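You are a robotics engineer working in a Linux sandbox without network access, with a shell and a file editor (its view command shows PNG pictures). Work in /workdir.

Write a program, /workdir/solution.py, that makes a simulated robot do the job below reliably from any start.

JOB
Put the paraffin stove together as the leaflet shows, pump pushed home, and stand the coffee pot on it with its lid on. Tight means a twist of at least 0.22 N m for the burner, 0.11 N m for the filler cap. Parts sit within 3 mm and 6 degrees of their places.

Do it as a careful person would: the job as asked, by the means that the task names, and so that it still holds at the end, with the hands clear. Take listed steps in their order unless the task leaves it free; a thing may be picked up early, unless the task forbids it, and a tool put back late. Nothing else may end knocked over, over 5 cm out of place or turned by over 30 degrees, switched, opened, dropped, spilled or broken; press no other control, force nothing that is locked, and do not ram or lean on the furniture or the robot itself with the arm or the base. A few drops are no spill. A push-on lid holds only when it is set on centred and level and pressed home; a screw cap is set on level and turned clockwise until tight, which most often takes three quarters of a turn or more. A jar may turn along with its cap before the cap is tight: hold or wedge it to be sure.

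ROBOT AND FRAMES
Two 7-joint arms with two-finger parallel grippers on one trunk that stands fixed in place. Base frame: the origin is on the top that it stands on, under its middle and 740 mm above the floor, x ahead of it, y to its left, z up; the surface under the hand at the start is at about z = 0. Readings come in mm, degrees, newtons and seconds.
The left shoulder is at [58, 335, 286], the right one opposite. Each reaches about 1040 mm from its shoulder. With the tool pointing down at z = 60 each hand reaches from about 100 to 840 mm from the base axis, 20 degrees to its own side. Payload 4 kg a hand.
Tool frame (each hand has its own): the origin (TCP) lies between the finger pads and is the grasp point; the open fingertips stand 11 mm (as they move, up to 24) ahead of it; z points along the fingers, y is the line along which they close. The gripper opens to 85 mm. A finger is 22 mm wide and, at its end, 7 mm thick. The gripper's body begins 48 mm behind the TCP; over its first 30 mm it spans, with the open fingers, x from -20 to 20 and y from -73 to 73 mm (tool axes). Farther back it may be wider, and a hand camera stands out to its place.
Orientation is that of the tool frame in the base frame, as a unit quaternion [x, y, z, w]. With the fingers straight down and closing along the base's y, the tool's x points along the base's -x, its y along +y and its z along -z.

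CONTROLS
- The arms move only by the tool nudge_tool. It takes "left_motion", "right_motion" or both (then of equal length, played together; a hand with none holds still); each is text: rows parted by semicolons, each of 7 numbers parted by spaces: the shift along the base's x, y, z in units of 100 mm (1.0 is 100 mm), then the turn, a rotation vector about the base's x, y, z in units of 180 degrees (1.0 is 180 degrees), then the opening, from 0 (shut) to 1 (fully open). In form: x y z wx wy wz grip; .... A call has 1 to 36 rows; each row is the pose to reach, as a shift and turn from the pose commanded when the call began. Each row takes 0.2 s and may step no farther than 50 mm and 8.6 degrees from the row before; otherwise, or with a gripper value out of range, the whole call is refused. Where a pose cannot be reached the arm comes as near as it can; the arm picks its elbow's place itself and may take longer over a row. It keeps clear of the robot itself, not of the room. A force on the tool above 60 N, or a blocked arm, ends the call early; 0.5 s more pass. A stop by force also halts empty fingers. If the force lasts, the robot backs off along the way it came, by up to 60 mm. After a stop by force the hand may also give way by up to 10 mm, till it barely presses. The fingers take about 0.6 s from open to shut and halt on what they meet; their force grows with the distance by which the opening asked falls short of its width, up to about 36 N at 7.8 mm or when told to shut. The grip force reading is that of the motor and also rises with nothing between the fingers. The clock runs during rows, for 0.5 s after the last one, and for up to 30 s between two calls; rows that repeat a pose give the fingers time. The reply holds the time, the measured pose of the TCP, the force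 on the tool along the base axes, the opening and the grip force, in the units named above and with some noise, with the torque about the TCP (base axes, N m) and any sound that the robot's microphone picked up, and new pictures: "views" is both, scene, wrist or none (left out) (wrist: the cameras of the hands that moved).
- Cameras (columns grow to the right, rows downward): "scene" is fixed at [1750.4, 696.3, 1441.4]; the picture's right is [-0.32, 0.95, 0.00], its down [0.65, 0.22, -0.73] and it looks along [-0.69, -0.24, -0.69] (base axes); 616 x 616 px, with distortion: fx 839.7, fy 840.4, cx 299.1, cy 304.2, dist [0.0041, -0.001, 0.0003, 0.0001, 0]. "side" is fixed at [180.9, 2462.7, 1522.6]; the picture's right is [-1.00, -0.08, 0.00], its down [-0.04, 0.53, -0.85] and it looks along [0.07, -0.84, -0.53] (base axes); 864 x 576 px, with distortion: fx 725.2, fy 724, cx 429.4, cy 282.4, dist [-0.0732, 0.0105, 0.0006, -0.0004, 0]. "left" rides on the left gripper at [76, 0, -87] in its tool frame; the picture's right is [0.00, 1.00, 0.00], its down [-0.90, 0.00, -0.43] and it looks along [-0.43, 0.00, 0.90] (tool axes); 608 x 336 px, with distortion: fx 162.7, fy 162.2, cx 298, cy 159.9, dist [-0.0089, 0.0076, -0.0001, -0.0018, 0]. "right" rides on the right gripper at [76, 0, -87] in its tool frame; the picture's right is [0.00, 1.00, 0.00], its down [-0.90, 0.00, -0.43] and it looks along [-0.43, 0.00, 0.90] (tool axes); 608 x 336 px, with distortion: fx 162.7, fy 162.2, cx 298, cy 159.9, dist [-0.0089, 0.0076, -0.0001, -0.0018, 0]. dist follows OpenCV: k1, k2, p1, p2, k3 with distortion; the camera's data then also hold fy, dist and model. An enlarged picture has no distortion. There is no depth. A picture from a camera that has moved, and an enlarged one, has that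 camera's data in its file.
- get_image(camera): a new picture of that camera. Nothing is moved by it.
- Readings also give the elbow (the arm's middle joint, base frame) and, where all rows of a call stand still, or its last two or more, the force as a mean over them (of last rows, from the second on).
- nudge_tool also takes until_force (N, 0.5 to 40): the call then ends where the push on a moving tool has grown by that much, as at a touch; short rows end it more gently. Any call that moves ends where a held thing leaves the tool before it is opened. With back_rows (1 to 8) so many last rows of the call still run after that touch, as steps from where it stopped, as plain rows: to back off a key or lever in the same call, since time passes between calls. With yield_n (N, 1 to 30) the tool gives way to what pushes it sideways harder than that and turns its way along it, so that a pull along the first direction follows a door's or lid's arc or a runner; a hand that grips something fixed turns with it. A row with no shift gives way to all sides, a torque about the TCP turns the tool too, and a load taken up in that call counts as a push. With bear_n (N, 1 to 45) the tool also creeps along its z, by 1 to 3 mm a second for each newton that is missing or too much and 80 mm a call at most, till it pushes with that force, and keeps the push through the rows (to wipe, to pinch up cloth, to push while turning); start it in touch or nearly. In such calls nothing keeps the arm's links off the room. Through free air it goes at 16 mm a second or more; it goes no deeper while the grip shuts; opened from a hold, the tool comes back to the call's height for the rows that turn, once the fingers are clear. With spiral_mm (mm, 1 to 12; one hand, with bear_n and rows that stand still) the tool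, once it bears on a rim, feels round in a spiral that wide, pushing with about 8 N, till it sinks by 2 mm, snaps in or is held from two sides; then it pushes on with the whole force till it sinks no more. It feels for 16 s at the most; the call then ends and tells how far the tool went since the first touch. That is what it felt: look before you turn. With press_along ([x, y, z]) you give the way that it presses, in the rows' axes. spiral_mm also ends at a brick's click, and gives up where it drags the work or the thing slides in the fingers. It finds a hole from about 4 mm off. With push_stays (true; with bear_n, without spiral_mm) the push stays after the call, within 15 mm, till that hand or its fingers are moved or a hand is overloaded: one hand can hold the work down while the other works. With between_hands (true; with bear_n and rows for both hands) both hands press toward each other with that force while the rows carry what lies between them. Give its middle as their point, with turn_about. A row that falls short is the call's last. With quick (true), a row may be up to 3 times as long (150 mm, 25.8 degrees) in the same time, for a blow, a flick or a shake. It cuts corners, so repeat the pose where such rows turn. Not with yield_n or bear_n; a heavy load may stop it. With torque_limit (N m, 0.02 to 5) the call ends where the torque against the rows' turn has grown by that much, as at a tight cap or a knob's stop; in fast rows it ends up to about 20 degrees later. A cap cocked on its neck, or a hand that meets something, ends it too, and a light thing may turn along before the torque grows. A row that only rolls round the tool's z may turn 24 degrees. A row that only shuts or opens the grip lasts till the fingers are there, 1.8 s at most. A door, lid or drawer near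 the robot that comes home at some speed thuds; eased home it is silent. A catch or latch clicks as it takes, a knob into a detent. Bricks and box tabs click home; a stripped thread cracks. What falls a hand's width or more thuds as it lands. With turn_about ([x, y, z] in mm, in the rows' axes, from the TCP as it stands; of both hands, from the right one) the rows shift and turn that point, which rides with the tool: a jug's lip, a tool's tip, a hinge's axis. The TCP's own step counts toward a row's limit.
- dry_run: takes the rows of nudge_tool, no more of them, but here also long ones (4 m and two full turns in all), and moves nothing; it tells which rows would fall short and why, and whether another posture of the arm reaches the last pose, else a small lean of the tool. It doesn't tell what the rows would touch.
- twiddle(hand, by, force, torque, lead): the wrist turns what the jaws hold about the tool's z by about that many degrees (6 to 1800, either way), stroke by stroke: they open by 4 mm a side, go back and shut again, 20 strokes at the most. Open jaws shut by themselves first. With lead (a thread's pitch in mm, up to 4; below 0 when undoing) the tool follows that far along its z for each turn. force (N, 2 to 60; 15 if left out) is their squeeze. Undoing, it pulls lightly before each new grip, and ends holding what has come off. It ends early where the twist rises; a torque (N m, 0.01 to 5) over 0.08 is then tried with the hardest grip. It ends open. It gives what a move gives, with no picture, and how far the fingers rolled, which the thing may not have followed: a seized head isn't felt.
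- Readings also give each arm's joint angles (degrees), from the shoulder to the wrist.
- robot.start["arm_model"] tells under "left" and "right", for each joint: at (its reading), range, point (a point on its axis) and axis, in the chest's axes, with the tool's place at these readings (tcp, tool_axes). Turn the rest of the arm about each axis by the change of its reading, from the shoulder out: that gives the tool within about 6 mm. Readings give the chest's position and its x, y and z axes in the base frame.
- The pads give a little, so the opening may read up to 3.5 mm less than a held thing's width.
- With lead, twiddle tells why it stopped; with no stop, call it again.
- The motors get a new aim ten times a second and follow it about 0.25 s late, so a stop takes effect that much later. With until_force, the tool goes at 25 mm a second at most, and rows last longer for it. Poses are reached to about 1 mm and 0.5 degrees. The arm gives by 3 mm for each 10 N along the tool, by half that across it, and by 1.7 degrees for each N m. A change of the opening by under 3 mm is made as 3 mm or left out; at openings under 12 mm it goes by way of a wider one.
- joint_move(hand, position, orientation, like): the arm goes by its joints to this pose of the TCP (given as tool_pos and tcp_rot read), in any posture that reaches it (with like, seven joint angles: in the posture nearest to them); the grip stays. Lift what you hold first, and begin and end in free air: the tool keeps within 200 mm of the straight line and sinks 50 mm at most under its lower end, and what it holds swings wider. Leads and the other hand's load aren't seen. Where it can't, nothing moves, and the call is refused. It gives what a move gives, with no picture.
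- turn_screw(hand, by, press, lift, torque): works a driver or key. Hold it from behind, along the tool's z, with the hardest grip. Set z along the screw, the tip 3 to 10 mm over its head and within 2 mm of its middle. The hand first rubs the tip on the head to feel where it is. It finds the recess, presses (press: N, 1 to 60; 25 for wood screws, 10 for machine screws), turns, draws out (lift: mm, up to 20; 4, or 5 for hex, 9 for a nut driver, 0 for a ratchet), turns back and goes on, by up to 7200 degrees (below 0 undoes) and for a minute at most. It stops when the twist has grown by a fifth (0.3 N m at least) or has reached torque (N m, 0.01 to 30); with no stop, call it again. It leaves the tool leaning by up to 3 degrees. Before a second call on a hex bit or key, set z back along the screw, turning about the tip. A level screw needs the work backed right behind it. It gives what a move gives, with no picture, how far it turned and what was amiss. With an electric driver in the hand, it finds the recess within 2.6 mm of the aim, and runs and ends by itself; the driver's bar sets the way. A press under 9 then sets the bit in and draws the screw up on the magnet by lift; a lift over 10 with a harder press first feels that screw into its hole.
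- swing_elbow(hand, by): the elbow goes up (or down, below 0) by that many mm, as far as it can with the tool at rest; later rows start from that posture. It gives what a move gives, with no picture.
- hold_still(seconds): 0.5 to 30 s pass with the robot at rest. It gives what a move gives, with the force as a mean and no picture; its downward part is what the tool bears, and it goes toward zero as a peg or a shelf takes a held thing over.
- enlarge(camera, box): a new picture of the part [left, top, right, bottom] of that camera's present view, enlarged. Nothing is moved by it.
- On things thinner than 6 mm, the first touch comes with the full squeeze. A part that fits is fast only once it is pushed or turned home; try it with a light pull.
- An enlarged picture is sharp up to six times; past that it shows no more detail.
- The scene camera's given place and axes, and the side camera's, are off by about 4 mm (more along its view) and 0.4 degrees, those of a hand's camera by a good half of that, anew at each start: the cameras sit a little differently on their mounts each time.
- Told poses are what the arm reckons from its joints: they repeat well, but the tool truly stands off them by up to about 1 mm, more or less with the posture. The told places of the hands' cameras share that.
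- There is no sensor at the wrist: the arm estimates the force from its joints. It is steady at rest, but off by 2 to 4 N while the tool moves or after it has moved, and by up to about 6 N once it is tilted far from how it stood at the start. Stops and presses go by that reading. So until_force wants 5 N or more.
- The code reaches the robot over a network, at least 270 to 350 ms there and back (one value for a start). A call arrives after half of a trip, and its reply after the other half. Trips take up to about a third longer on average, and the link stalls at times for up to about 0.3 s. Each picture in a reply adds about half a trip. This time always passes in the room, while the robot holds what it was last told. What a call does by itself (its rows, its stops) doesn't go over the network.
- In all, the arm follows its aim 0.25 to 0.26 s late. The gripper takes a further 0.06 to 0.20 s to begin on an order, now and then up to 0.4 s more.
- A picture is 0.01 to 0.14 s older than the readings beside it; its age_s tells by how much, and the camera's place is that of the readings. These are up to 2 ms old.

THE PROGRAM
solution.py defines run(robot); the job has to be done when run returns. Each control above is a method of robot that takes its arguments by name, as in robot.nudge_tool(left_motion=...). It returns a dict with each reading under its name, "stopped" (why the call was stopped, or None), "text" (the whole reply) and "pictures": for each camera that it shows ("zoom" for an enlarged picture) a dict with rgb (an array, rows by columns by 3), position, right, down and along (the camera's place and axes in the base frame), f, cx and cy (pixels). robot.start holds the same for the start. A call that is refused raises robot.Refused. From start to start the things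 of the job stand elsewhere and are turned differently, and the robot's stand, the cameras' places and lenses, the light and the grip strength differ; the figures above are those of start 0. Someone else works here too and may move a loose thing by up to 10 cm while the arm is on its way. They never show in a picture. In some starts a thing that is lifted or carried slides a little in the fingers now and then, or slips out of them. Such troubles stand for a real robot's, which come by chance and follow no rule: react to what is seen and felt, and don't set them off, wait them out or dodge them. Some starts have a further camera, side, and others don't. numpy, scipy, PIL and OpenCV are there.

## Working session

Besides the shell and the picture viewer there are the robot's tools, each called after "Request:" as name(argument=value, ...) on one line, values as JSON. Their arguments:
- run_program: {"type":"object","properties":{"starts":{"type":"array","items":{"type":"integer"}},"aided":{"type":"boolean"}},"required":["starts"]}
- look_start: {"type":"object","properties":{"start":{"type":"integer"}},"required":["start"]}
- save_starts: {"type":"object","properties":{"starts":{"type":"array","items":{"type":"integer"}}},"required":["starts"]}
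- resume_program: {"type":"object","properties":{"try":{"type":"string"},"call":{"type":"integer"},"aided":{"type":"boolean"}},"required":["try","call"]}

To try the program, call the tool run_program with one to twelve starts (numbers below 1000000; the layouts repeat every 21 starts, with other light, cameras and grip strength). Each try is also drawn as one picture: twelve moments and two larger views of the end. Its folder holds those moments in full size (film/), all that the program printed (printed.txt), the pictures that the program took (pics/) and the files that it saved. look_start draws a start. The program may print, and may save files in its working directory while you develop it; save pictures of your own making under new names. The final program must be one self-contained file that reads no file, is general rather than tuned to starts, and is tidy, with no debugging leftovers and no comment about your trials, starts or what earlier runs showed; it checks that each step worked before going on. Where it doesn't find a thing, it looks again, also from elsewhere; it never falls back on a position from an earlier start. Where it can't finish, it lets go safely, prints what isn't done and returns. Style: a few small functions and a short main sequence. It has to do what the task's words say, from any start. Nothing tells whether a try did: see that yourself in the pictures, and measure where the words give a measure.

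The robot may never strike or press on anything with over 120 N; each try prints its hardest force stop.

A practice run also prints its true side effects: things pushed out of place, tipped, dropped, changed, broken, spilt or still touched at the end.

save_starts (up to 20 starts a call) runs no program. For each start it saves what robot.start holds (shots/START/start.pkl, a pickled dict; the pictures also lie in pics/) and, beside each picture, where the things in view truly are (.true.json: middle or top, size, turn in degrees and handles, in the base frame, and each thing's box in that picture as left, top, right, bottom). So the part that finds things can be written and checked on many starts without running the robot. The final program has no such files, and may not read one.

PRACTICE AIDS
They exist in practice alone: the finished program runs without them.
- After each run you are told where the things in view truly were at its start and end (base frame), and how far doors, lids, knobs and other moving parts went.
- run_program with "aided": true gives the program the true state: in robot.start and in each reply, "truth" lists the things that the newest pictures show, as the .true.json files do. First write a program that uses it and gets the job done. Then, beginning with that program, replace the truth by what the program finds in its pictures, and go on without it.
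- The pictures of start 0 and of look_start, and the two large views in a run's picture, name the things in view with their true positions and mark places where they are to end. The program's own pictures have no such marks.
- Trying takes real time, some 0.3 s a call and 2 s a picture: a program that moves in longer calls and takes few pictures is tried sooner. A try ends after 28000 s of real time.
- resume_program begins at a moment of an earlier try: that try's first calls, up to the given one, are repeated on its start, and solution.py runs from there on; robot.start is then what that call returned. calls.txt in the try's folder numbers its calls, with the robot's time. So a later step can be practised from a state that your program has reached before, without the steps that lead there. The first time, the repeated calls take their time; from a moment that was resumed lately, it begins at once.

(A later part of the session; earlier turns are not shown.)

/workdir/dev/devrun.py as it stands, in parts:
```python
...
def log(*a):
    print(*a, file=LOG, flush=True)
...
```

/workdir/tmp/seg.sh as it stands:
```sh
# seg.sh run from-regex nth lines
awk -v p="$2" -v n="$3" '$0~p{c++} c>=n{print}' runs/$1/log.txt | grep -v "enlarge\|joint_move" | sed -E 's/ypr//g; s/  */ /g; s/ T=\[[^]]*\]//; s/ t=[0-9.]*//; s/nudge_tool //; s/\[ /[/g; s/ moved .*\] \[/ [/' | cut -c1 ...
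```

Request:
run_program(starts=[125,139,132,133,134,135,136,137,138])

```text
start 125: the program ran to its end; ended at 2377 s after 1062 calls; force stops 0; side effects: none; picture: runs/029_start125/film.png
truly, at the start (base frame, mm): stove tank middle [466.0, 280.0, 52.0], turned -61.0 degrees; pump plunger middle [611.0, 473.0, 20.0], turned 100.0 degrees; spirit cup middle [700.0, 144.0, 7.0], turned -87.0 degrees; small burner cap middle [505.0, 455.0, 10.0], turned -143.0 degrees; large burner cap middle [605.0, 191.0, 14.0], turned 143.0 degrees; stove leg middle [254.0, 99.0, 99.0], turned -75.0 degrees; stove leg middle [205.0, 86.0, 99.0], turned -75.0 degrees; stove leg middle [157.0, 73.0, 99.0], turned -75.0 degrees; pot ring middle [157.0, -140.0, 5.0], turned -138.0 degrees; copper coffee pot middle [765.0, 603.0, 46.0], turned 10.0 degrees; coffee pot lid middle [440.0, 507.0, 21.0], turned 43.0 degrees; filler cap middle [411.0, 24.0, 9.0], turned 147.0 degrees; burner middle [384.0, -38.0, 20.0], turned 46.0 degrees; stove leaflet middle [333.0, 652.0, 133.0], turned 50.0 degrees; burner peg middle [361.0, 71.0, 12.0], turned 45.0 degrees; leg stand middle [207.0, 80.0, 23.0], turned 15.0 degrees
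truly, at the end (base frame, mm): stove tank middle [536.0, 57.0, 52.0], turned 45.0 degrees; pump plunger middle [591.0, 113.0, 38.0], turned 137.0 degrees; spirit cup middle [538.0, 59.0, 97.0], turned 56.0 degrees; small burner cap middle [538.0, 59.0, 147.0], turned -20.0 degrees; large burner cap middle [538.0, 59.0, 151.0], turned 94.0 degrees; stove leg middle [600.0, 43.0, 102.0], turned -15.0 degrees; stove leg middle [492.0, 14.0, 102.0], turned -135.0 degrees; stove leg middle [521.0, 122.0, 102.0], turned 105.0 degrees; pot ring middle [539.0, 61.0, 181.0], turned 0.0 degrees; copper coffee pot middle [539.0, 59.0, 232.0], turned 45.0 degrees; coffee pot lid middle [539.0, 59.0, 287.0], turned -62.0 degrees; filler cap middle [554.0, 10.0, 87.0], turned -125.0 degrees; burner middle [538.0, 59.0, 122.0], turned -148.0 degrees
Trying again: the left hand missed the pot.
Trying again: the left hand missed the pot.
Trying again: the left hand missed the pot.
Trying again: the left hand missed the pot.
Trying again: the left hand missed the pot.
Trying again: the pot is not where it was.
The stove is put together and the pot stands on it with its lid on.

start 139: the program ran to its end; ended at 2468 s after 955 calls; force stops 0; side effects: none; picture: runs/029_start139/film.png
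truly, at the start (base frame, mm): stove tank middle [553.0, -9.0, 52.0], turned -18.0 degrees; pump plunger middle [823.0, -10.0, 20.0], turned 113.0 degrees; spirit cup middle [662.0, -253.0, 7.0], turned -145.0 degrees; small burner cap middle [732.0, -72.0, 10.0], turned 142.0 degrees; large burner cap middle [465.0, 163.0, 14.0], turned -70.0 degrees; stove leg middle [382.0, 123.0, 99.0], turned -91.0 degrees; stove leg middle [332.0, 124.0, 99.0], turned -91.0 degrees; stove leg middle [282.0, 125.0, 99.0], turned -91.0 degrees; pot ring middle [215.0, -82.0, 5.0], turned -93.0 degrees; copper coffee pot middle [1002.0, -1.0, 46.0], turned 78.0 degrees; coffee pot lid middle [750.0, 105.0, 21.0], turned -6.0 degrees; filler cap middle [657.0, -179.0, 9.0], turned -165.0 degrees; burner middle [740.0, -167.0, 20.0], turned -4.0 degrees; leg stand middle [332.0, 118.0, 23.0], turned -1.0 degrees; burner peg middle [405.0, -105.0, 12.0], turned 0.0 degrees
truly, at the end (base frame, mm): stove tank middle [553.0, -9.0, 52.0], turned -19.0 degrees; pump plunger middle [627.0, -34.0, 38.0], turned -120.0 degrees; spirit cup middle [556.0, -10.0, 97.0], turned 159.0 degrees; large burner cap middle [556.0, -10.0, 151.0], turned -40.0 degrees; stove leg middle [569.0, -73.0, 102.0], turned -78.0 degrees; stove leg middle [495.0, 11.0, 102.0], turned 161.0 degrees; stove leg middle [605.0, 33.0, 102.0], turned 42.0 degrees; pot ring middle [558.0, -10.0, 181.0], turned -33.0 degrees; copper coffee pot middle [557.0, -10.0, 232.0], turned -18.0 degrees; coffee pot lid middle [557.0, -10.0, 287.0], turned 25.0 degrees; filler cap middle [518.0, -45.0, 87.0], turned -92.0 degrees; burner middle [556.0, -9.0, 122.0], turned 72.0 degrees
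Trying again: the filler cap slipped out of the fingers.
Trying again: the burner slipped out of the fingers.
Trying again: the small cap doesn't sit in its place.
Trying again: the leg has slid in the fingers.
Trying again: the leg has slid in the fingers.
Trying again: the left hand was stopped on its way.
Trying again: the left hand was stopped on its way.
Trying again: the left hand was stopped on its way.
Trying again: the left hand was stopped on its way.
Trying again: the left hand was stopped on its way.
Trying again: the pot has slid in the fingers.
Trying again: the pot slipped out of the fingers.
The stove is put together and the pot stands on it with its lid on.

start 132: the program ran to its end; ended at 2332 s after 883 calls; force stops 0; side effects: none; picture: runs/029_start132/film.png
truly, at the start (base frame, mm): stove tank middle [432.0, 141.0, 52.0], turned 143.0 degrees; pump plunger middle [97.0, 87.0, 20.0], turned -73.0 degrees; spirit cup middle [280.0, 80.0, 7.0], turned -147.0 degrees; small burner cap middle [157.0, 29.0, 10.0], turned 173.0 degrees; large burner cap middle [166.0, 240.0, 14.0], turned 50.0 degrees; stove leg middle [624.0, 224.0, 99.0], turned 164.0 degrees; stove leg middle [637.0, 273.0, 99.0], turned 164.0 degrees; stove leg middle [651.0, 321.0, 99.0], turned 164.0 degrees; pot ring middle [538.0, 510.0, 5.0], turned 86.0 degrees; copper coffee pot middle [145.0, -145.0, 46.0], turned -61.0 degrees; coffee pot lid middle [282.0, -68.0, 21.0], turned -131.0 degrees; filler cap middle [231.0, 342.0, 9.0], turned 48.0 degrees; burner middle [291.0, 312.0, 20.0], turned 174.0 degrees; stove leaflet middle [498.0, -194.0, 133.0], turned -137.0 degrees; burner peg middle [417.0, 354.0, 12.0], turned -135.0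 degrees; leg stand middle [632.0, 274.0, 23.0], turned -106.0 degrees
truly, at the end (base frame, mm): stove tank middle [432.0, 140.0, 52.0], turned 143.0 degrees; pump plunger middle [369.0, 187.0, 38.0], turned 53.0 degrees; spirit cup middle [431.0, 141.0, 97.0], turned 164.0 degrees; large burner cap middle [430.0, 142.0, 151.0], turned 54.0 degrees; stove leg middle [437.0, 206.0, 102.0], turned 83.0 degrees; stove leg middle [481.0, 103.0, 102.0], turned -37.0 degrees; stove leg middle [370.0, 117.0, 102.0], turned -157.0 degrees; pot ring middle [430.0, 142.0, 181.0], turned 63.0 degrees; copper coffee pot middle [430.0, 143.0, 232.0], turned 143.0 degrees; coffee pot lid middle [430.0, 143.0, 287.0], turned -77.0 degrees; filler cap middle [477.0, 164.0, 87.0], turned -117.0 degrees; burner middle [430.0, 142.0, 122.0], turned 114.0 degrees
Trying again: the filler cap is not where it was.
Trying again: the small cap slipped out of the fingers.
Trying again: the small cap lies the other way round.
Trying again: the small cap lies the other way round.
The stove is put together and the pot stands on it with its lid on.

start 133: the program ran to its end; ended at 1885 s after 729 calls; force stops 0; side effects: none; picture: runs/029_start133/film.png
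truly, at the start (base frame, mm): stove tank middle [376.0, 35.0, 52.0], turned -1.0 degrees; pump plunger middle [176.0, -182.0, 20.0], turned 31.0 degrees; spirit cup middle [202.0, -58.0, 7.0], turned 49.0 degrees; small burner cap middle [375.0, -110.0, 10.0], turned -164.0 degrees; large burner cap middle [159.0, 117.0, 14.0], turned 35.0 degrees; stove leg middle [485.0, 251.0, 99.0], turned -149.0 degrees; stove leg middle [459.0, 293.0, 99.0], turned -149.0 degrees; stove leg middle [433.0, 336.0, 99.0], turned -149.0 degrees; pot ring middle [343.0, 561.0, 5.0], turned -151.0 degrees; copper coffee pot middle [451.0, -338.0, 46.0], turned 104.0 degrees; coffee pot lid middle [488.0, -142.0, 21.0], turned 65.0 degrees; filler cap middle [219.0, 168.0, 9.0], turned 162.0 degrees; burner middle [201.0, 418.0, 20.0], turned 122.0 degrees; leg stand middle [454.0, 290.0, 23.0], turned -59.0 degrees; burner peg middle [245.0, 245.0, 12.0], turned -90.0 degrees; stove leaflet middle [684.0, -111.0, 133.0], turned -90.0 degrees
truly, at the end (base frame, mm): stove tank middle [376.0, 36.0, 52.0], turned -1.0 degrees; pump plunger middle [453.0, 34.0, 38.0], turned 89.0 degrees; spirit cup middle [378.0, 37.0, 97.0], turned 147.0 degrees; small burner cap middle [379.0, 36.0, 147.0], turned -122.0 degrees; large burner cap middle [379.0, 36.0, 151.0], turned 62.0 degrees; stove leg middle [410.0, -21.0, 102.0], turned -61.0 degrees; stove leg middle [314.0, 37.0, 102.0], turned 179.0 degrees; stove leg middle [412.0, 91.0, 102.0], turned 59.0 degrees; pot ring middle [380.0, 35.0, 181.0], turned 73.0 degrees; copper coffee pot middle [379.0, 36.0, 232.0], turned -1.0 degrees; coffee pot lid middle [379.0, 35.0, 287.0], turned 78.0 degrees; filler cap middle [354.0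, -10.0, 87.0], turned -38.0 degrees; burner middle [378.0, 36.0, 122.0], turned 67.0 degrees
The stove is put together and the pot stands on it with its lid on.

start 134: the program ran to its end; ended at 2072 s after 859 calls; force stops 0; side effects: none; picture: runs/029_start134/film.png
truly, at the start (base frame, mm): stove tank middle [244.0, 237.0, 52.0], turned -161.0 degrees; pump plunger middle [330.0, 26.0, 20.0], turned 23.0 degrees; spirit cup middle [468.0, 223.0, 7.0], turned 114.0 degrees; small burner cap middle [252.0, -72.0, 10.0], turned -23.0 degrees; large burner cap middle [543.0, 273.0, 14.0], turned 88.0 degrees; stove leg middle [356.0, 431.0, 99.0], turned 153.0 degrees; stove leg middle [378.0, 475.0, 99.0], turned 153.0 degrees; stove leg middle [401.0, 520.0, 99.0], turned 153.0 degrees; pot ring middle [407.0, 714.0, 5.0], turned -174.0 degrees; copper coffee pot middle [443.0, -185.0, 46.0], turned -59.0 degrees; coffee pot lid middle [490.0, 50.0, 21.0], turned 29.0 degrees; filler cap middle [484.0, 441.0, 9.0], turned -123.0 degrees; burner middle [376.0, 601.0, 20.0], turned -39.0 degrees; pump rest middle [331.0, 27.0, 11.0], turned -68.0 degrees; leg stand middle [373.0, 478.0, 23.0], turned -117.0 degrees; burner peg middle [245.0, 445.0, 12.0], turned -90.0 degrees
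truly, at the end (base frame, mm): stove tank middle [159.0, 83.0, 52.0], turned -44.0 degrees; pump plunger middle [214.0, 29.0, 38.0], turned -134.0 degrees; spirit cup middle [161.0, 81.0, 97.0], turned 92.0 degrees; small burner cap middle [161.0, 81.0, 147.0], turned -82.0 degrees; large burner cap middle [161.0, 81.0, 151.0], turned 175.0 degrees; stove leg middle [146.0, 19.0, 102.0], turned -104.0 degrees; stove leg middle [115.0, 126.0, 102.0], turned 136.0 degrees; stove leg middle [224.0, 98.0, 102.0], turned 16.0 degrees; pot ring middle [163.0, 80.0, 181.0], turned 76.0 degrees; copper coffee pot middle [162.0, 80.0, 232.0], turned -44.0 degrees; coffee pot lid middle [162.0, 80.0, 287.0], turned -30.0 degrees; filler cap middle [111.0, 65.0, 87.0], turned -87.0 degrees; burner middle [161.0, 81.0, 122.0], turned 40.0 degrees
Trying again: the ring is not where it was.
The stove is put together and the pot stands on it with its lid on.

start 135: the program ran to its end; ended at 1985 s after 784 calls; force stops 0; side effects: none; picture: runs/029_start135/film.png
truly, at the start (base frame, mm): stove tank middle [447.0, -33.0, 52.0], turned -16.0 degrees; pump plunger middle [717.0, -103.0, 20.0], turned 90.0 degrees; spirit cup middle [817.0, -153.0, 7.0], turned -34.0 degrees; small burner cap middle [613.0, -239.0, 10.0], turned 127.0 degrees; large burner cap middle [611.0, -113.0, 14.0], turned 152.0 degrees; stove leg middle [416.0, 171.0, 99.0], turned -91.0 degrees; stove leg middle [366.0, 172.0, 99.0], turned -91.0 degrees; stove leg middle [316.0, 173.0, 99.0], turned -91.0 degrees; pot ring middle [60.0, -152.0, 5.0], turned -88.0 degrees; copper coffee pot middle [872.0, 91.0, 46.0], turned 171.0 degrees; coffee pot lid middle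 [658.0, 106.0, 21.0], turned 14.0 degrees; filler cap middle [225.0, 8.0, 9.0], turned -127.0 degrees; burner middle [554.0, -180.0, 20.0], turned 93.0 degrees; leg stand middle [366.0, 166.0, 23.0], turned -1.0 degrees; stove leaflet middle [684.0, 294.0, 133.0], turned -1.0 degrees; burner peg middle [305.0, -105.0, 12.0], turned 0.0 degrees
truly, at the end (base frame, mm): stove tank middle [445.0, -30.0, 52.0], turned -17.0 degrees; pump plunger middle [519.0, -53.0, 38.0], turned -107.0 degrees; spirit cup middle [448.0, -30.0, 97.0], turned -28.0 degrees; small burner cap middle [447.0, -30.0, 147.0], turned -180.0 degrees; large burner cap middle [447.0, -31.0, 151.0], turned 91.0 degrees; stove leg middle [462.0, -93.0, 102.0], turned -77.0 degrees; stove leg middle [386.0, -11.0, 102.0], turned 163.0 degrees; stove leg middle [495.0, 13.0, 102.0], turned 43.0 degrees; pot ring middle [448.0, -31.0, 181.0], turned -117.0 degrees; copper coffee pot middle [886.0, 84.0, 46.0], turned 172.0 degrees; coffee pot lid middle [658.0, 106.0, 21.0], turned 14.0 degrees; filler cap middle [411.0, -67.0, 87.0], turned -160.0 degrees; burner middle [447.0, -31.0, 122.0], turned 107.0 degrees
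Trying again: the left hand missed the pot.
Trying again: the left hand missed the pot.
Trying again: the left hand missed the pot.
Trying again: the left hand missed the pot.
Trying again: the left hand missed the pot.
Trying again: the left hand missed the pot.
Trying again: the left hand missed the pot.
Trying again: the left hand missed the pot.
Stopped: the pot could not be fitted. Not fitted: pot, lid.

start 136: the program ran to its end; ended at 2107 s after 766 calls; force stops 0; side effects: none; picture: runs/029_start136/film.png
truly, at the start (base frame, mm): stove tank middle [410.0, 107.0, 52.0], turned -85.0 degrees; pump plunger middle [184.0, -180.0, 20.0], turned 16.0 degrees; spirit cup middle [253.0, 17.0, 7.0], turned -162.0 degrees; small burner cap middle [141.0, -5.0, 10.0], turned -123.0 degrees; large burner cap middle [200.0, -58.0, 14.0], turned -108.0 degrees; stove leg middle [479.0, 295.0, 99.0], turned -157.0 degrees; stove leg middle [459.0, 341.0, 99.0], turned -157.0 degrees; stove leg middle [439.0, 387.0, 99.0], turned -157.0 degrees; pot ring middle [231.0, 432.0, 5.0], turned -37.0 degrees; copper coffee pot middle [311.0, -362.0, 46.0], turned 90.0 degrees; coffee pot lid middle [377.0, -109.0, 21.0], turned -33.0 degrees; filler cap middle [282.0, 119.0, 9.0], turned -172.0 degrees; burner middle [232.0, 437.0, 21.0], turned 45.0 degrees; leg stand middle [454.0, 339.0, 23.0], turned -67.0 degrees; burner peg middle [245.0, 245.0, 12.0], turned -90.0 degrees; stove leaflet middle [666.0, -80.0, 133.0], turned -91.0 degrees
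truly, at the end (base frame, mm): stove tank middle [409.0, 106.0, 52.0], turned -86.0 degrees; pump plunger middle [415.0, 29.0, 38.0], turned 4.0 degrees; spirit cup middle [409.0, 103.0, 97.0], turned -152.0 degrees; small burner cap middle [409.0, 104.0, 147.0], turned -111.0 degrees; large burner cap middle [409.0, 103.0, 151.0], turned -111.0 degrees; stove leg middle [356.0, 67.0, 102.0], turned -146.0 degrees; stove leg middle [404.0, 168.0, 102.0], turned 94.0 degrees; stove leg middle [467.0, 76.0, 102.0], turned -26.0 degrees; pot ring middle [409.0, 103.0, 181.0], turned 47.0 degrees; copper coffee pot middle [410.0, 103.0, 232.0], turned -86.0 degrees; coffee pot lid middle [410.0, 104.0, 287.0], turned 152.0 degrees; filler cap middle [361.0, 124.0, 87.0], turned 139.0 degrees; burner middle [409.0, 104.0, 122.0], turned -69.0 degrees
Trying again: the burner slipped out of the fingers.
The stove is put together and the pot stands on it with its lid on.

start 137: the program ran to its end; ended at 1926 s after 736 calls; force stops 0; side effects: none; picture: runs/029_start137/film.png
truly, at the start (base frame, mm): stove tank middle [316.0, 2.0, 52.0], turned -110.0 degrees; pump plunger middle [276.0, -291.0, 20.0], turned -17.0 degrees; spirit cup middle [468.0, -157.0, 7.0], turned -98.0 degrees; small burner cap middle [468.0, -84.0, 10.0], turned -76.0 degrees; large burner cap middle [183.0, -205.0, 14.0], turned -45.0 degrees; stove leg middle [533.0, 116.0, 99.0], turned -157.0 degrees; stove leg middle [513.0, 162.0, 99.0], turned -157.0 degrees; stove leg middle [493.0, 208.0, 99.0], turned -157.0 degrees; pot ring middle [463.0, 440.0, 5.0], turned 139.0 degrees; copper coffee pot middle [311.0, -486.0, 46.0], turned -152.0 degrees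; coffee pot lid middle [477.0, -260.0, 21.0], turned 94.0 degrees; filler cap middle [154.0, 103.0, 9.0], turned 3.0 degrees; burner middle [296.0, 300.0, 20.0], turned -178.0 degrees; leg stand middle [508.0, 160.0, 23.0], turned -67.0 degrees; stove leaflet middle [683.0, -245.0, 133.0], turned -93.0 degrees; pump rest middle [277.0, -291.0, 11.0], turned -108.0 degrees
truly, at the end (base frame, mm): stove tank middle [315.0, 4.0, 52.0], turned -110.0 degrees; pump plunger middle [288.0, -68.0, 38.0], turned -20.0 degrees; spirit cup middle [314.0, 2.0, 97.0], turned -55.0 degrees; small burner cap middle [313.0, 2.0, 147.0], turned -136.0 degrees; large burner cap middle [313.0, 1.0, 151.0], turned -104.0 degrees; stove leg middle [250.0, -9.0, 102.0], turned -170.0 degrees; stove leg middle [337.0, 62.0, 102.0], turned 70.0 degrees; stove leg middle [355.0, -48.0, 102.0], turned -50.0 degrees; pot ring middle [314.0, 3.0, 181.0], turned -18.0 degrees; copper coffee pot middle [314.0, 2.0, 232.0], turned -110.0 degrees; coffee pot lid middle [314.0, 2.0, 287.0], turned 133.0 degrees; filler cap middle [279.0, 40.0, 87.0], turned 83.0 degrees; burner middle [314.0, 1.0, 122.0], turned 97.0 degrees
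The stove is put together and the pot stands on it with its lid on.

start 138: the program ran to its end; ended at 2161 s after 879 calls; force stops 0; side effects: none; picture: runs/029_start138/film.png
truly, at the start (base frame, mm): stove tank middle [464.0, -3.0, 52.0], turned -98.0 degrees; pump plunger middle [684.0, -231.0, 20.0], turned 85.0 degrees; spirit cup middle [640.0, -121.0, 7.0], turned 157.0 degrees; small burner cap middle [445.0, -201.0, 10.0], turned -49.0 degrees; large burner cap middle [548.0, 147.0, 14.0], turned 110.0 degrees; stove leg middle [252.0, 76.0, 99.0], turned -70.0 degrees; stove leg middle [205.0, 59.0, 99.0], turned -70.0 degrees; stove leg middle [158.0, 41.0, 99.0], turned -70.0 degrees; pot ring middle [169.0, -161.0, 5.0], turned -82.0 degrees; copper coffee pot middle [960.0, -34.0, 46.0], turned 94.0 degrees; coffee pot lid middle [668.0, 59.0, 21.0], turned 121.0 degrees; filler cap middle [402.0, 269.0, 9.0], turned -135.0 degrees; burner middle [148.0, -175.0, 23.0], turned -77.0 degrees; pump rest middle [683.0, -230.0, 11.0], turned -6.0 degrees; burner peg middle [305.0, -105.0, 12.0], turned 0.0 degrees; leg stand middle [207.0, 53.0, 23.0], turned 20.0 degrees
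truly, at the end (base frame, mm): stove tank middle [463.0, -3.0, 52.0], turned -98.0 degrees; pump plunger middle [453.0, -79.0, 38.0], turned -7.0 degrees; spirit cup middle [462.0, -5.0, 97.0], turned -86.0 degrees; small burner cap middle [463.0, -6.0, 147.0], turned -16.0 degrees; large burner cap middle [463.0, -6.0, 151.0], turned -5.0 degrees; stove leg middle [404.0, -31.0, 102.0], turned -158.0 degrees; stove leg middle [471.0, 58.0, 102.0], turned 82.0 degrees; stove leg middle [514.0, -45.0, 102.0], turned -37.0 degrees; pot ring middle [462.0, -5.0, 181.0], turned 32.0 degrees; copper coffee pot middle [934.0, -24.0, 46.0], turned 56.0 degrees; coffee pot lid middle [668.0, 59.0, 21.0], turned 121.0 degrees; filler cap middle [421.0, 24.0, 87.0], turned -10.0 degrees; burner middle [463.0, -6.0, 122.0], turned 59.0 degrees
Trying again: the right hand missed the pot.
Trying again: the right hand missed the pot.
Trying again: the right hand didn't get where it should.
Trying again: the left hand was stopped on its way.
Trying again: the left hand was stopped on its way.
Trying again: the left hand was stopped on its way.
Trying again: the left hand was stopped on its way.
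Stopped: the left hand was stopped on its way. Not fitted: pot, lid.
```

```bash
cd /workdir; sh tmp/seg.sh 029_start135 "###### pot" 1 44; echo; sh tmp/seg.sh 029_start125 "###### pot" 1 26
```

```text
###### pot
plan pot left 8.2 grasp 94 first 3.0 [220. 20. 0.] [-135. 0. 0.]
#637 L p=[499.7, -46.5, 267.1] F=[0.7, -0.2, -2.6] w=85.2 g=0.0 
 located pot 0.57 [871.46 90.23 -0.6 ] [171.52 0. 0. ] [0.57 0.57 0.57 0.57]
#640 L p=[863.5, 125.1, 141.9] F=[-0.7, 0.2, 1.5] w=17.9 g=0.1 
#641 L p=[877.9, 124.4, 119.3] F=[0.2, 0.4, 0.4] w=17.9 g=0.1 
#642 L p=[876.8, 124.6, 114.9] F=[-0.6, 0.5, -0.9] w=17.9 g=0.0 
#643 L p=[876.1, 123.3, 116.3] F=[-0.2, -0.6, -0.5] w=17.9 g=0.1 
 located pot 0.55 [871.4 90.92 1.29] [171.11 0. 0. ] [0.55 0.55 0.51 0.49]
#645 L p=[877.8, 124.9, 119.2] F=[-0.6, -1.3, -0.4] w=17.9 g=0.0 
 located pot 0.53 [871.26 90.17 -0.25] [171.47 0. 0. ] [0.53 0.53 0.45 0.53]
#647 L p=[877.2, 124.8, 116.9] F=[0.1, -0.7, -0.3] w=17.9 g=0.1 
#648 {'until_force': 12} L p=[899.2, 124.4, 80.9] F=[0.0, 1.3, -0.4] w=17.9 g=0.1 
#649 L p=[898.8, 124.3, 80.9] F=[-0.6, 1.1, 0.2] w=6.8 g=24.4 
#650 L p=[899.0, 123.4, 81.7] F=[1.7, 0.6, -0.6] w=18.5 g=0.0 
#651 L p=[862.4, 125.1, 140.8] F=[0.1, 0.2, 0.2] w=18.5 g=0.0 
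!!!! FAILED the left hand missed the pot
#652 L p=[863.3, 125.0, 141.2] F=[0.6, -0.5, -0.4] w=32.4 g=0.0 
#653 L p=[826.4, 125.2, 201.7] F=[1.8, -0.4, -0.1] w=32.4 g=0.0 
 located pot 0.60 [874.64 90.59 -0.25] [174.11 0. 0. ] [0.6 0.6 0.45 0.43]
###### pot
plan pot left 9.6 grasp 102 first 4.4 [200. 40. 0.] [-45. 0. 0.]
#658 L p=[793.5, 168.4, 240.6] F=[1.9, 0.0, 0.2] w=85.2 g=0.2 
 located pot 0.52 [874.58 91.38 0.68] [174.12 0. 0. ] [0.52 0.52 0.52 0.34]
#663 L p=[864.6, 124.2, 141.5] F=[1.0, 0.2, -0.1] w=17.9 g=0.0 
#664 L p=[879.9, 126.4, 121.3] F=[0.2, -1.1, -0.2] w=17.9 g=0.1 
#665 L p=[877.8, 124.8, 115.2] F=[1.7, -1.2, 0.7] w=17.9 g=0.2 
#666 L p=[878.9, 126.1, 117.4] F=[0.2, -1.3, -0.5] w=17.9 g=0.0 
 located pot 0.49 [875. 91.33 0.24] [174.16 0. 0. ] [0.49 0.49 0.49 0.41]
#668 L p=[878.9, 125.9, 117.8] F=[0.1, -1.3, -0.6] w=17.9 g=0.0 
#669 {'until_force': 12} L p=[900.4, 126.7, 80.6] F=[-0.1, 0.6, -0.9] w=17.9 g=0.1 
#670 L p=[900.1, 126.5, 80.4] F=[0.0, -0.4, 0.2] w=6.8 g=23.9 
#671 L p=[900.3, 126.4, 81.6] F=[-0.2, -0.5, -1.1] w=18.5 g=0.0 
#672 L p=[864.0, 125.4, 140.5] F=[1.4, -0.2, -1.7] w=18.5 g=0.0 
!!!! FAILED the left hand missed the pot
#673 L p=[864.2, 125.7, 141.1] F=[1.0, -0.4, -1.1] w=32.4 g=0.0 
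#674 L p=[828.9, 123.3, 201.3] F=[1.0, 1.8, -1.4] w=32.4 g=0.0 
 located pot 0.61 [877.61 91.39 0.24] [176.58 0. 0. ] [0.61 0.61 0.48 0.47]
###### pot
plan pot left 10.3 grasp 33 first 3.6 [180. -20. 0.] [45. 0. 0.]
#679 L p=[769.1, 63.1, 240.6] F=[0.6, 0.5, -0.1] w=85.2 g=0.0 
 located pot 0.62 [877.83 91.53 0.11] [176.54 0. 0. ] [0.62 0.62 0.32 0.58]
#682 L p=[835.4, 70.0, 135.2] F=[1.4, 0.9, 0.1] w=17.9 g=0.0 
#683 L p=[851.7, 61.3, 114.2] F=[0.1, -0.1, -1.3] w=17.9 g=0.1 

###### pot
plan pot left 1.3 grasp 2 first 0.7 None
#655 L p=[553.5, 7.0, 267.6] F=[-0.9, 0.2, -0.6] w=85.2 g=0.1 
 located pot 0.40 [764.17 602.62 1.49] [9.95 0. 0. ] [0.4 0.4 0.4 0.31]
#659 L p=[757.7, 626.5, 146.0] F=[-0.1, -0.5, 0.1] w=17.7 g=0.1 
#660 L p=[767.1, 632.9, 123.7] F=[-0.4, 0.9, 1.7] w=17.7 g=0.0 
#661 L p=[765.1, 632.7, 119.5] F=[0.8, 0.8, 0.2] w=17.7 g=0.0 
#662 L p=[766.5, 633.5, 120.6] F=[0.1, -0.1, -0.4] w=17.7 g=0.1 
 located pot 0.39 [764.47 602.38 1.76] [10.08 0. 0. ] [0.39 0.39 0.36 0.16]
#664 L p=[766.6, 633.5, 120.6] F=[0.1, -0.1, -0.4] w=17.7 g=0.1 
#665 L p=[766.1, 632.5, 121.8] F=[0.7, 0.6, 0.2] w=17.7 g=0.1 
#666 {'until_force': 12} L p=[779.0, 642.6, 84.2] F=[-0.8, 1.2, 1.1] w=17.7 g=0.0 
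#667 L p=[778.6, 642.9, 83.7] F=[-0.8, 1.2, -0.6] w=5.6 g=31.8 
#668 L p=[779.1, 642.4, 84.0] F=[-0.2, 1.8, -0.4] w=18.0 g=0.1 
#669 L p=[757.3, 625.5, 147.5] F=[-0.1, 0.9, -0.3] w=18.0 g=0.1 
!!!! FAILED the left hand missed the pot
#670 L p=[757.6, 625.8, 147.9] F=[-0.2, 1.0, -1.1] w=31.9 g=0.0 
#671 L p=[736.0, 608.0, 212.5] F=[0.2, 0.3, -1.3] w=31.9 g=0.0 
 located pot 0.40 [766.4 602.8 1.76] [12.35 0. 0. ] [0.4 0.4 0.4 0.4]
#677 L p=[641.1, 498.8, 499.8] F=[-0.6, 0.2, -1.0] w=85.2 g=0.0 
#679 R p=[223.2, -613.5, 594.5] F=[-0.7, -0.7, -0.9] w=85.2 g=0.1 
detect pot
 votes [0.52 0.19 0. 0. ]
 located pot 0.49 [766.82 603.13 0.02] [12.5 -0. 0. ] [0.49 0.49 0.49 0.49]
###### pot
plan pot left 1.6 grasp 137 first 1.0 None
```

```bash
cd /workdir && cat > tmp/segj.sh <<'E'
awk -v p="$2" -v n="$3" '$0~p{c++} c>=n{print}' runs/$1/log.txt | grep -v "enlarge" | sed -E 's/ypr//g; s/  */ /g; s/ T=\[[^]]*\]//; s/ t=[0-9.]*//; s/nudge_tool //; s/joint_move/J/; s/\[ /[/g; s/ moved .*\] \[/ [/; s/ g=[0-9.]*//; s/, /,/g' | cut -c1-${W:-170} | head -$4
E
sh tmp/segj.sh 029_start138 "###### pot" 1 110 | grep -v "^   \|votes"
```

```text
###### pot
plan pot right 15.7 grasp 89 first 6.9 [360. 200. 0.] [90. 0. 0.]
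#651 J L p=[386.5,329.4,594.8] F=[0.2,-2.1,-0.4] w=61.7 q=[1,-5,1,60,0,105,0] 
#652 R p=[498.1,-141.3,285.2] F=[-0.6,1.8,0.3] w=84.7 
#653 J R p=[701.7,-175.1,91.8] F=[-1.3,0.6,0.0] w=84.7 q=[2,53,-1,69,-28,53,-9] 
#654 J R p=[932.2,-83.5,125.8] F=[-1.1,0.2,-1.3] w=84.7 q=[16,66,0,50,-3,13,29] 
 located pot 0.56 [960.68 -33.51 0.91] [93.65 -0. -0. ] [0.56 0.56 0.56 0.33]
#656 R p=[932.2,-83.7,125.6] F=[-1.4,0.4,-1.2] w=18.5 
#657 R p=[953.5,-77.5,111.1] F=[-1.0,3.1,2.7] w=18.5 
#658 R p=[954.6,-78.8,108.2] F=[-1.3,4.7,2.3] w=18.5 
 located pot 0.58 [962.48 -38.17 0.78] [96.01 -0. -0. ] [0.24 0.58 0.57 0.4 ]
#660 R p=[957.0,-84.2,106.4] F=[-2.5,4.3,1.8] w=18.5 
#661 R p=[958.4,-84.7,107.9] F=[-2.5,0.9,-0.5] w=18.5 
#662 R p=[957.4,-82.0,110.0] F=[-0.6,0.8,-0.6] w=18.5 
 located pot 0.59 [961.63 -44.87 1.25] [99.75 -0. -0. ] [0.16 0.59 0.59 0.48]
#664 R p=[959.5,-89.9,108.5] F=[0.3,1.5,-0.4] w=18.5 
 located pot 0.54 [961.36 -48.4 1.23] [100.82 -0. -0. ] [0.47 0.54 0.45 0.34]
#666 R p=[960.3,-93.7,109.6] F=[-1.0,2.0,-0.8] w=18.5 
#667 R p=[960.2,-93.7,109.4] F=[-1.0,1.7,-0.8] w=18.5 
#668 {'until_force': 12} R p=[981.0,-85.0,91.4] F=[1.4,2.0,2.5] w=18.5 stopped in row 9 (right hand): the force on the tool changed by as much as was asked; the commanded
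#669 R p=[931.1,-107.0,135.5] F=[-2.2,0.5,-1.2] w=18.5 
!!!! FAILED the right hand missed the pot
#670 R p=[931.1,-107.2,134.9] F=[-2.2,0.8,-0.7] w=32.4 
#671 R p=[881.5,-127.4,177.8] F=[-2.5,0.5,-2.1] w=32.4 
#672 J R p=[835.8,-121.5,215.7] F=[0.4,-0.4,-1.1] w=32.4 q=[10,52,-1,53,-15,43,27] 
#674 J R p=[824.9,-11.0,219.6] F=[-1.5,0.1,-1.8] w=32.4 q=[34,59,0,42,41,54,113] 
 located pot 0.44 [956.04 -54.84 1.23] [100.77 -0. -0. ] [0.13 0.44 0.44 0.28]
#676 J L p=[387.0,332.4,594.3] F=[0.0,-2.8,-1.1] w=61.7 q=[1,-5,2,60,0,105,0] 
#677 L p=[387.0,332.4,594.3] F=[0.0,-2.8,-1.1] w=85.2 
#678 J R p=[737.9,-71.6,499.2] F=[0.3,2.6,-0.9] w=32.4 q=[34,39,-1,31,34,79,134] 
#679 R p=[737.9,-71.4,499.7] F=[0.6,2.2,-1.2] w=85.2 
#680 J R p=[558.2,-535.2,565.2] F=[-2.1,0.4,-0.9] w=85.2 q=[-13,17,0,45,16,92,67] 
#681 J R p=[223.3,-612.8,594.4] F=[-0.7,-0.6,-2.1] w=85.2 q=[-56,-5,4,60,0,105,0] 
#682 J L p=[292.2,134.6,478.2] F=[-0.9,0.2,-0.9] w=85.2 q=[20,0,-20,75,0,105,0] 
#688 J L p=[531.3,204.0,558.7] F=[-1.9,-0.6,-0.7] w=85.2 q=[14,15,-1,45,0,100,0] 
#696 J L p=[385.4,358.8,594.7] F=[-0.2,-1.6,0.7] w=85.2 q=[-5,-5,1,60,0,105,0] 
#705 J L p=[386.9,329.9,594.3] F=[0.2,-0.8,-0.3] w=85.2 q=[-2,-5,-2,60,0,105,0] 
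#706 J R p=[375.4,-385.6,533.5] F=[-1.8,0.8,1.0] w=85.2 q=[-17,-2,-6,67,0,105,0] 
#707 J R p=[292.1,-134.1,478.2] F=[-0.6,0.9,-0.3] w=85.2 q=[9,1,-31,74,1,105,0] 
#713 J R p=[530.6,-203.7,559.1] F=[-0.7,1.9,-0.6] w=85.2 q=[14,15,-1,44,0,100,0] 
#721 J R p=[385.9,-357.9,594.0] F=[-1.4,0.9,-0.2] w=85.2 q=[-5,-5,0,60,0,105,0] 
detect pot
#730 J R p=[667.3,-275.4,453.0] F=[-1.3,-0.1,-0.8] w=85.2 q=[10,24,1,56,10,75,-18] 
#731 J R p=[809.5,-55.7,214.9] F=[-1.8,0.5,0.5] w=85.2 q=[26,52,1,53,19,45,-36] 
#733 J R p=[855.8,-155.1,218.9] F=[-0.9,2.6,-0.5] w=85.2 q=[2,54,-1,53,-42,45,-113] 
 located pot 0.42 [955.88 -53.64 0.01] [100.53 -0. -0. ] [0.42 0.42 0.42 0.42]
#735 J R p=[808.8,-55.5,215.3] F=[-1.2,0.8,-0.2] w=85.2 q=[26,51,0,53,20,45,-36] 
#737 J R p=[854.7,-154.8,218.9] F=[-0.8,0.9,-0.5] w=85.2 q=[2,54,0,54,-43,45,-113] 
 located pot 0.40 [956.19 -53.38 0.01] [100.48 -0. 0. ] [0.24 0.4 0.4 0.27]
#739 J R p=[810.3,-54.6,215.1] F=[-0.5,-1.0,-0.8] w=85.2 q=[26,52,1,52,19,46,-35] 
#741 J R p=[856.1,-154.2,218.9] F=[0.2,1.6,-2.2] w=85.2 q=[2,54,0,53,-43,45,-113] 
 located pot 0.42 [956.07 -53.66 0.01] [100.53 -0. -0. ] [0.26 0.41 0.42 0.41]
###### pot
plan pot right 15.6 grasp 79 first 6.8 [380. -240. 0.] [180. 0. 0.]
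#743 J R p=[934.0,-107.3,125.2] F=[-1.8,1.2,-0.5] w=85.2 q=[11,66,1,50,-38,17,-110] 
 located pot 0.51 [956.08 -53.92 0.2 ] [100.93 -0. -0. ] [0.51 0.51 0.51 0.51]
#745 R p=[934.1,-107.6,125.7] F=[-1.8,1.1,-0.4] w=18.0 
#746 R p=[955.7,-97.2,112.8] F=[-2.9,0.9,5.5] w=18.0 
#747 R p=[954.6,-99.4,106.3] F=[-2.1,4.7,4.8] w=18.0 
#748 R p=[954.0,-100.8,106.1] F=[-1.2,3.7,2.7] w=18.0 
 located pot 0.47 [960.22 -59.64 0.48] [102.81 -0. -0. ] [0.12 0.47 0.44 0.47]
#750 R p=[961.2,-105.6,107.5] F=[-1.9,1.2,-0.9] w=18.0 
#751 R p=[960.6,-105.7,108.6] F=[-1.9,1.8,-0.4] w=18.0 
 located pot 0.49 [960.43 -64.24 0.08] [104.87 -0. -0. ] [0.42 0.49 0.45 0.48]
#753 R p=[962.8,-109.1,110.0] F=[-3.1,4.6,1.6] w=18.0 
#754 R p=[962.0,-110.1,107.8] F=[-1.3,4.2,2.4] w=18.0 
 located pot 0.48 [961.07 -68.32 0.35] [104.68 -0. -0. ] [0.48 0.48 0.49 0.49]
#756 R p=[962.4,-114.8,106.1] F=[-0.7,3.2,0.4] w=18.0 
#757 R p=[963.0,-113.6,107.9] F=[-1.0,1.3,-1.4] w=18.0 
#758 R p=[963.4,-113.6,109.0] F=[-1.0,1.2,-1.5] w=18.0 
#759 {'until_force': 12} R p=[989.4,-100.0,88.4] F=[-1.4,1.5,-0.2] w=18.0 stopped in row 9 (right hand): the force on the tool changed by as much as was asked; the comman
#760 R p=[942.4,-124.7,132.9] F=[-1.2,2.4,-1.0] w=18.0 
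!!!! FAILED the right hand missed the pot
#761 R p=[942.4,-124.4,132.8] F=[-2.0,2.2,-1.4] w=31.9 
#762 R p=[894.1,-149.4,176.2] F=[-1.6,1.2,-1.2] w=31.9 
#763 J R p=[815.2,-69.2,215.4] F=[-1.7,-0.5,-2.3] w=31.9 q=[24,51,0,53,19,44,-34] 
#765 J R p=[860.6,-168.4,219.6] F=[-2.0,1.8,-2.3] w=31.9 q=[0,55,-1,52,-42,47,-114] 
 located pot 0.44 [959.94 -74.98 0.35] [105.03 -0. -0. ] [0.18 0.44 0.44 0.43]
#767 J L p=[387.0,331.8,594.3] F=[-0.2,-0.7,0.3] w=85.2 q=[-3,-5,-1,60,-1,105,1] 
#768 J R p=[777.3,-170.4,500.4] F=[0.7,-0.4,-1.6] w=31.9 q=[1,39,2,30,-32,77,-137] 
#769 R p=[777.4,-170.7,499.9] F=[0.5,-0.1,-1.6] w=85.2 
#770 J R p=[566.5,-526.4,566.7] F=[-1.5,1.5,-0.9] w=85.2 q=[-29,17,2,46,-17,91,-68] 
#771 J R p=[223.3,-613.1,594.8] F=[0.3,1.9,-1.0] w=85.2 q=[-58,-5,2,60,0,105,0] 
#772 J L p=[292.4,134.8,477.9] F=[-1.0,-0.6,-0.8] w=85.2 q=[17,1,-23,74,0,105,0] 
#778 J L p=[530.9,203.8,558.0] F=[-1.4,-1.6,0.1] w=85.2 q=[15,15,0,45,0,100,0] 
#786 J L p=[384.9,358.4,594.0] F=[0.6,-0.8,-0.6] w=85.2 q=[-5,-5,1,60,0,105,0] 
#795 J L p=[387.0,330.2,594.0] F=[-0.7,0.7,0.1] w=85.2 q=[-3,-5,-2,60,0,105,0] 
#796 J R p=[376.1,-385.6,534.5] F=[-1.3,-0.3,-0.6] w=85.2 q=[-11,-2,-1,68,0,105,0] 
#797 J R p=[293.1,-134.3,478.2] F=[-0.8,1.1,0.0] w=85.2 q=[14,1,-26,74,0,105,0] 
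#803 J R p=[531.6,-204.2,558.3] F=[-3.2,1.4,-0.6] w=85.2 q=[14,15,-2,45,0,100,0] 
#811 J R p=[385.5,-359.1,595.5] F=[-1.6,1.4,-0.6] w=85.2 q=[-5,-5,0,60,0,105,0] 
detect pot
#820 J R p=[667.6,-283.1,452.0] F=[-2.2,-0.4,-1.1] w=85.2 q=[9,23,0,57,10,74,-17] 
#821 J R p=[814.6,-76.6,214.8] F=[-2.8,-0.3,-0.6] w=85.2 q=[24,51,1,54,19,44,-34] 
#823 J R p=[860.0,-176.2,218.5] F=[-3.1,1.1,-2.4] w=85.2 q=[0,55,0,52,-43,47,-112] 
 located pot 0.43 [960.05 -74.58 0.02] [104.91 -0. -0. ] [0.43 0.43 0.43 0.43]
#825 J R p=[813.9,-77.1,214.6] F=[-1.3,0.1,-0.6] w=85.2 q=[24,51,1,54,18,44,-33] 
#827 J R p=[859.4,-176.5,218.7] F=[-0.3,0.6,-1.7] w=85.2 q=[0,55,0,52,-43,47,-112] 
 located pot 0.44 [960.08 -74.52 0.02] [104.92 -0. -0. ] [0.24 0.44 0.44 0.44]
###### pot
plan pot right 18.7 grasp 89 first 9.9 [360. 200. 0.] [90. 0. 0.]
#829 J R p=[906.4,-153.7,171.2] F=[-1.1,1.0,-1.6] w=85.2 q=[3,61,-2,49,-41,34,-16] 
#830 J R p=[943.0,-130.4,125.6] F=[-1.6,2.6,-0.4] w=85.2 q=[8,67,0,46,-44,23,81] 
 located pot 0.56 [960.41 -74.96 1.12] [105.19 -0. -0. ] [0.56 0.56 0.38 0.33]
#832 R p=[943.0,-130.5,125.7] F=[-1.6,2.5,-0.3] w=17.5 
#833 R p=[964.0,-120.8,116.7] F=[-4.9,0.5,5.4] w=17.5 
#834 R p=[962.8,-118.1,114.0] F=[-5.7,1.0,10.8] w=18.0 
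#835 R p=[962.6,-116.5,112.0] F=[-5.0,4.2,12.0] w=18.5 
```

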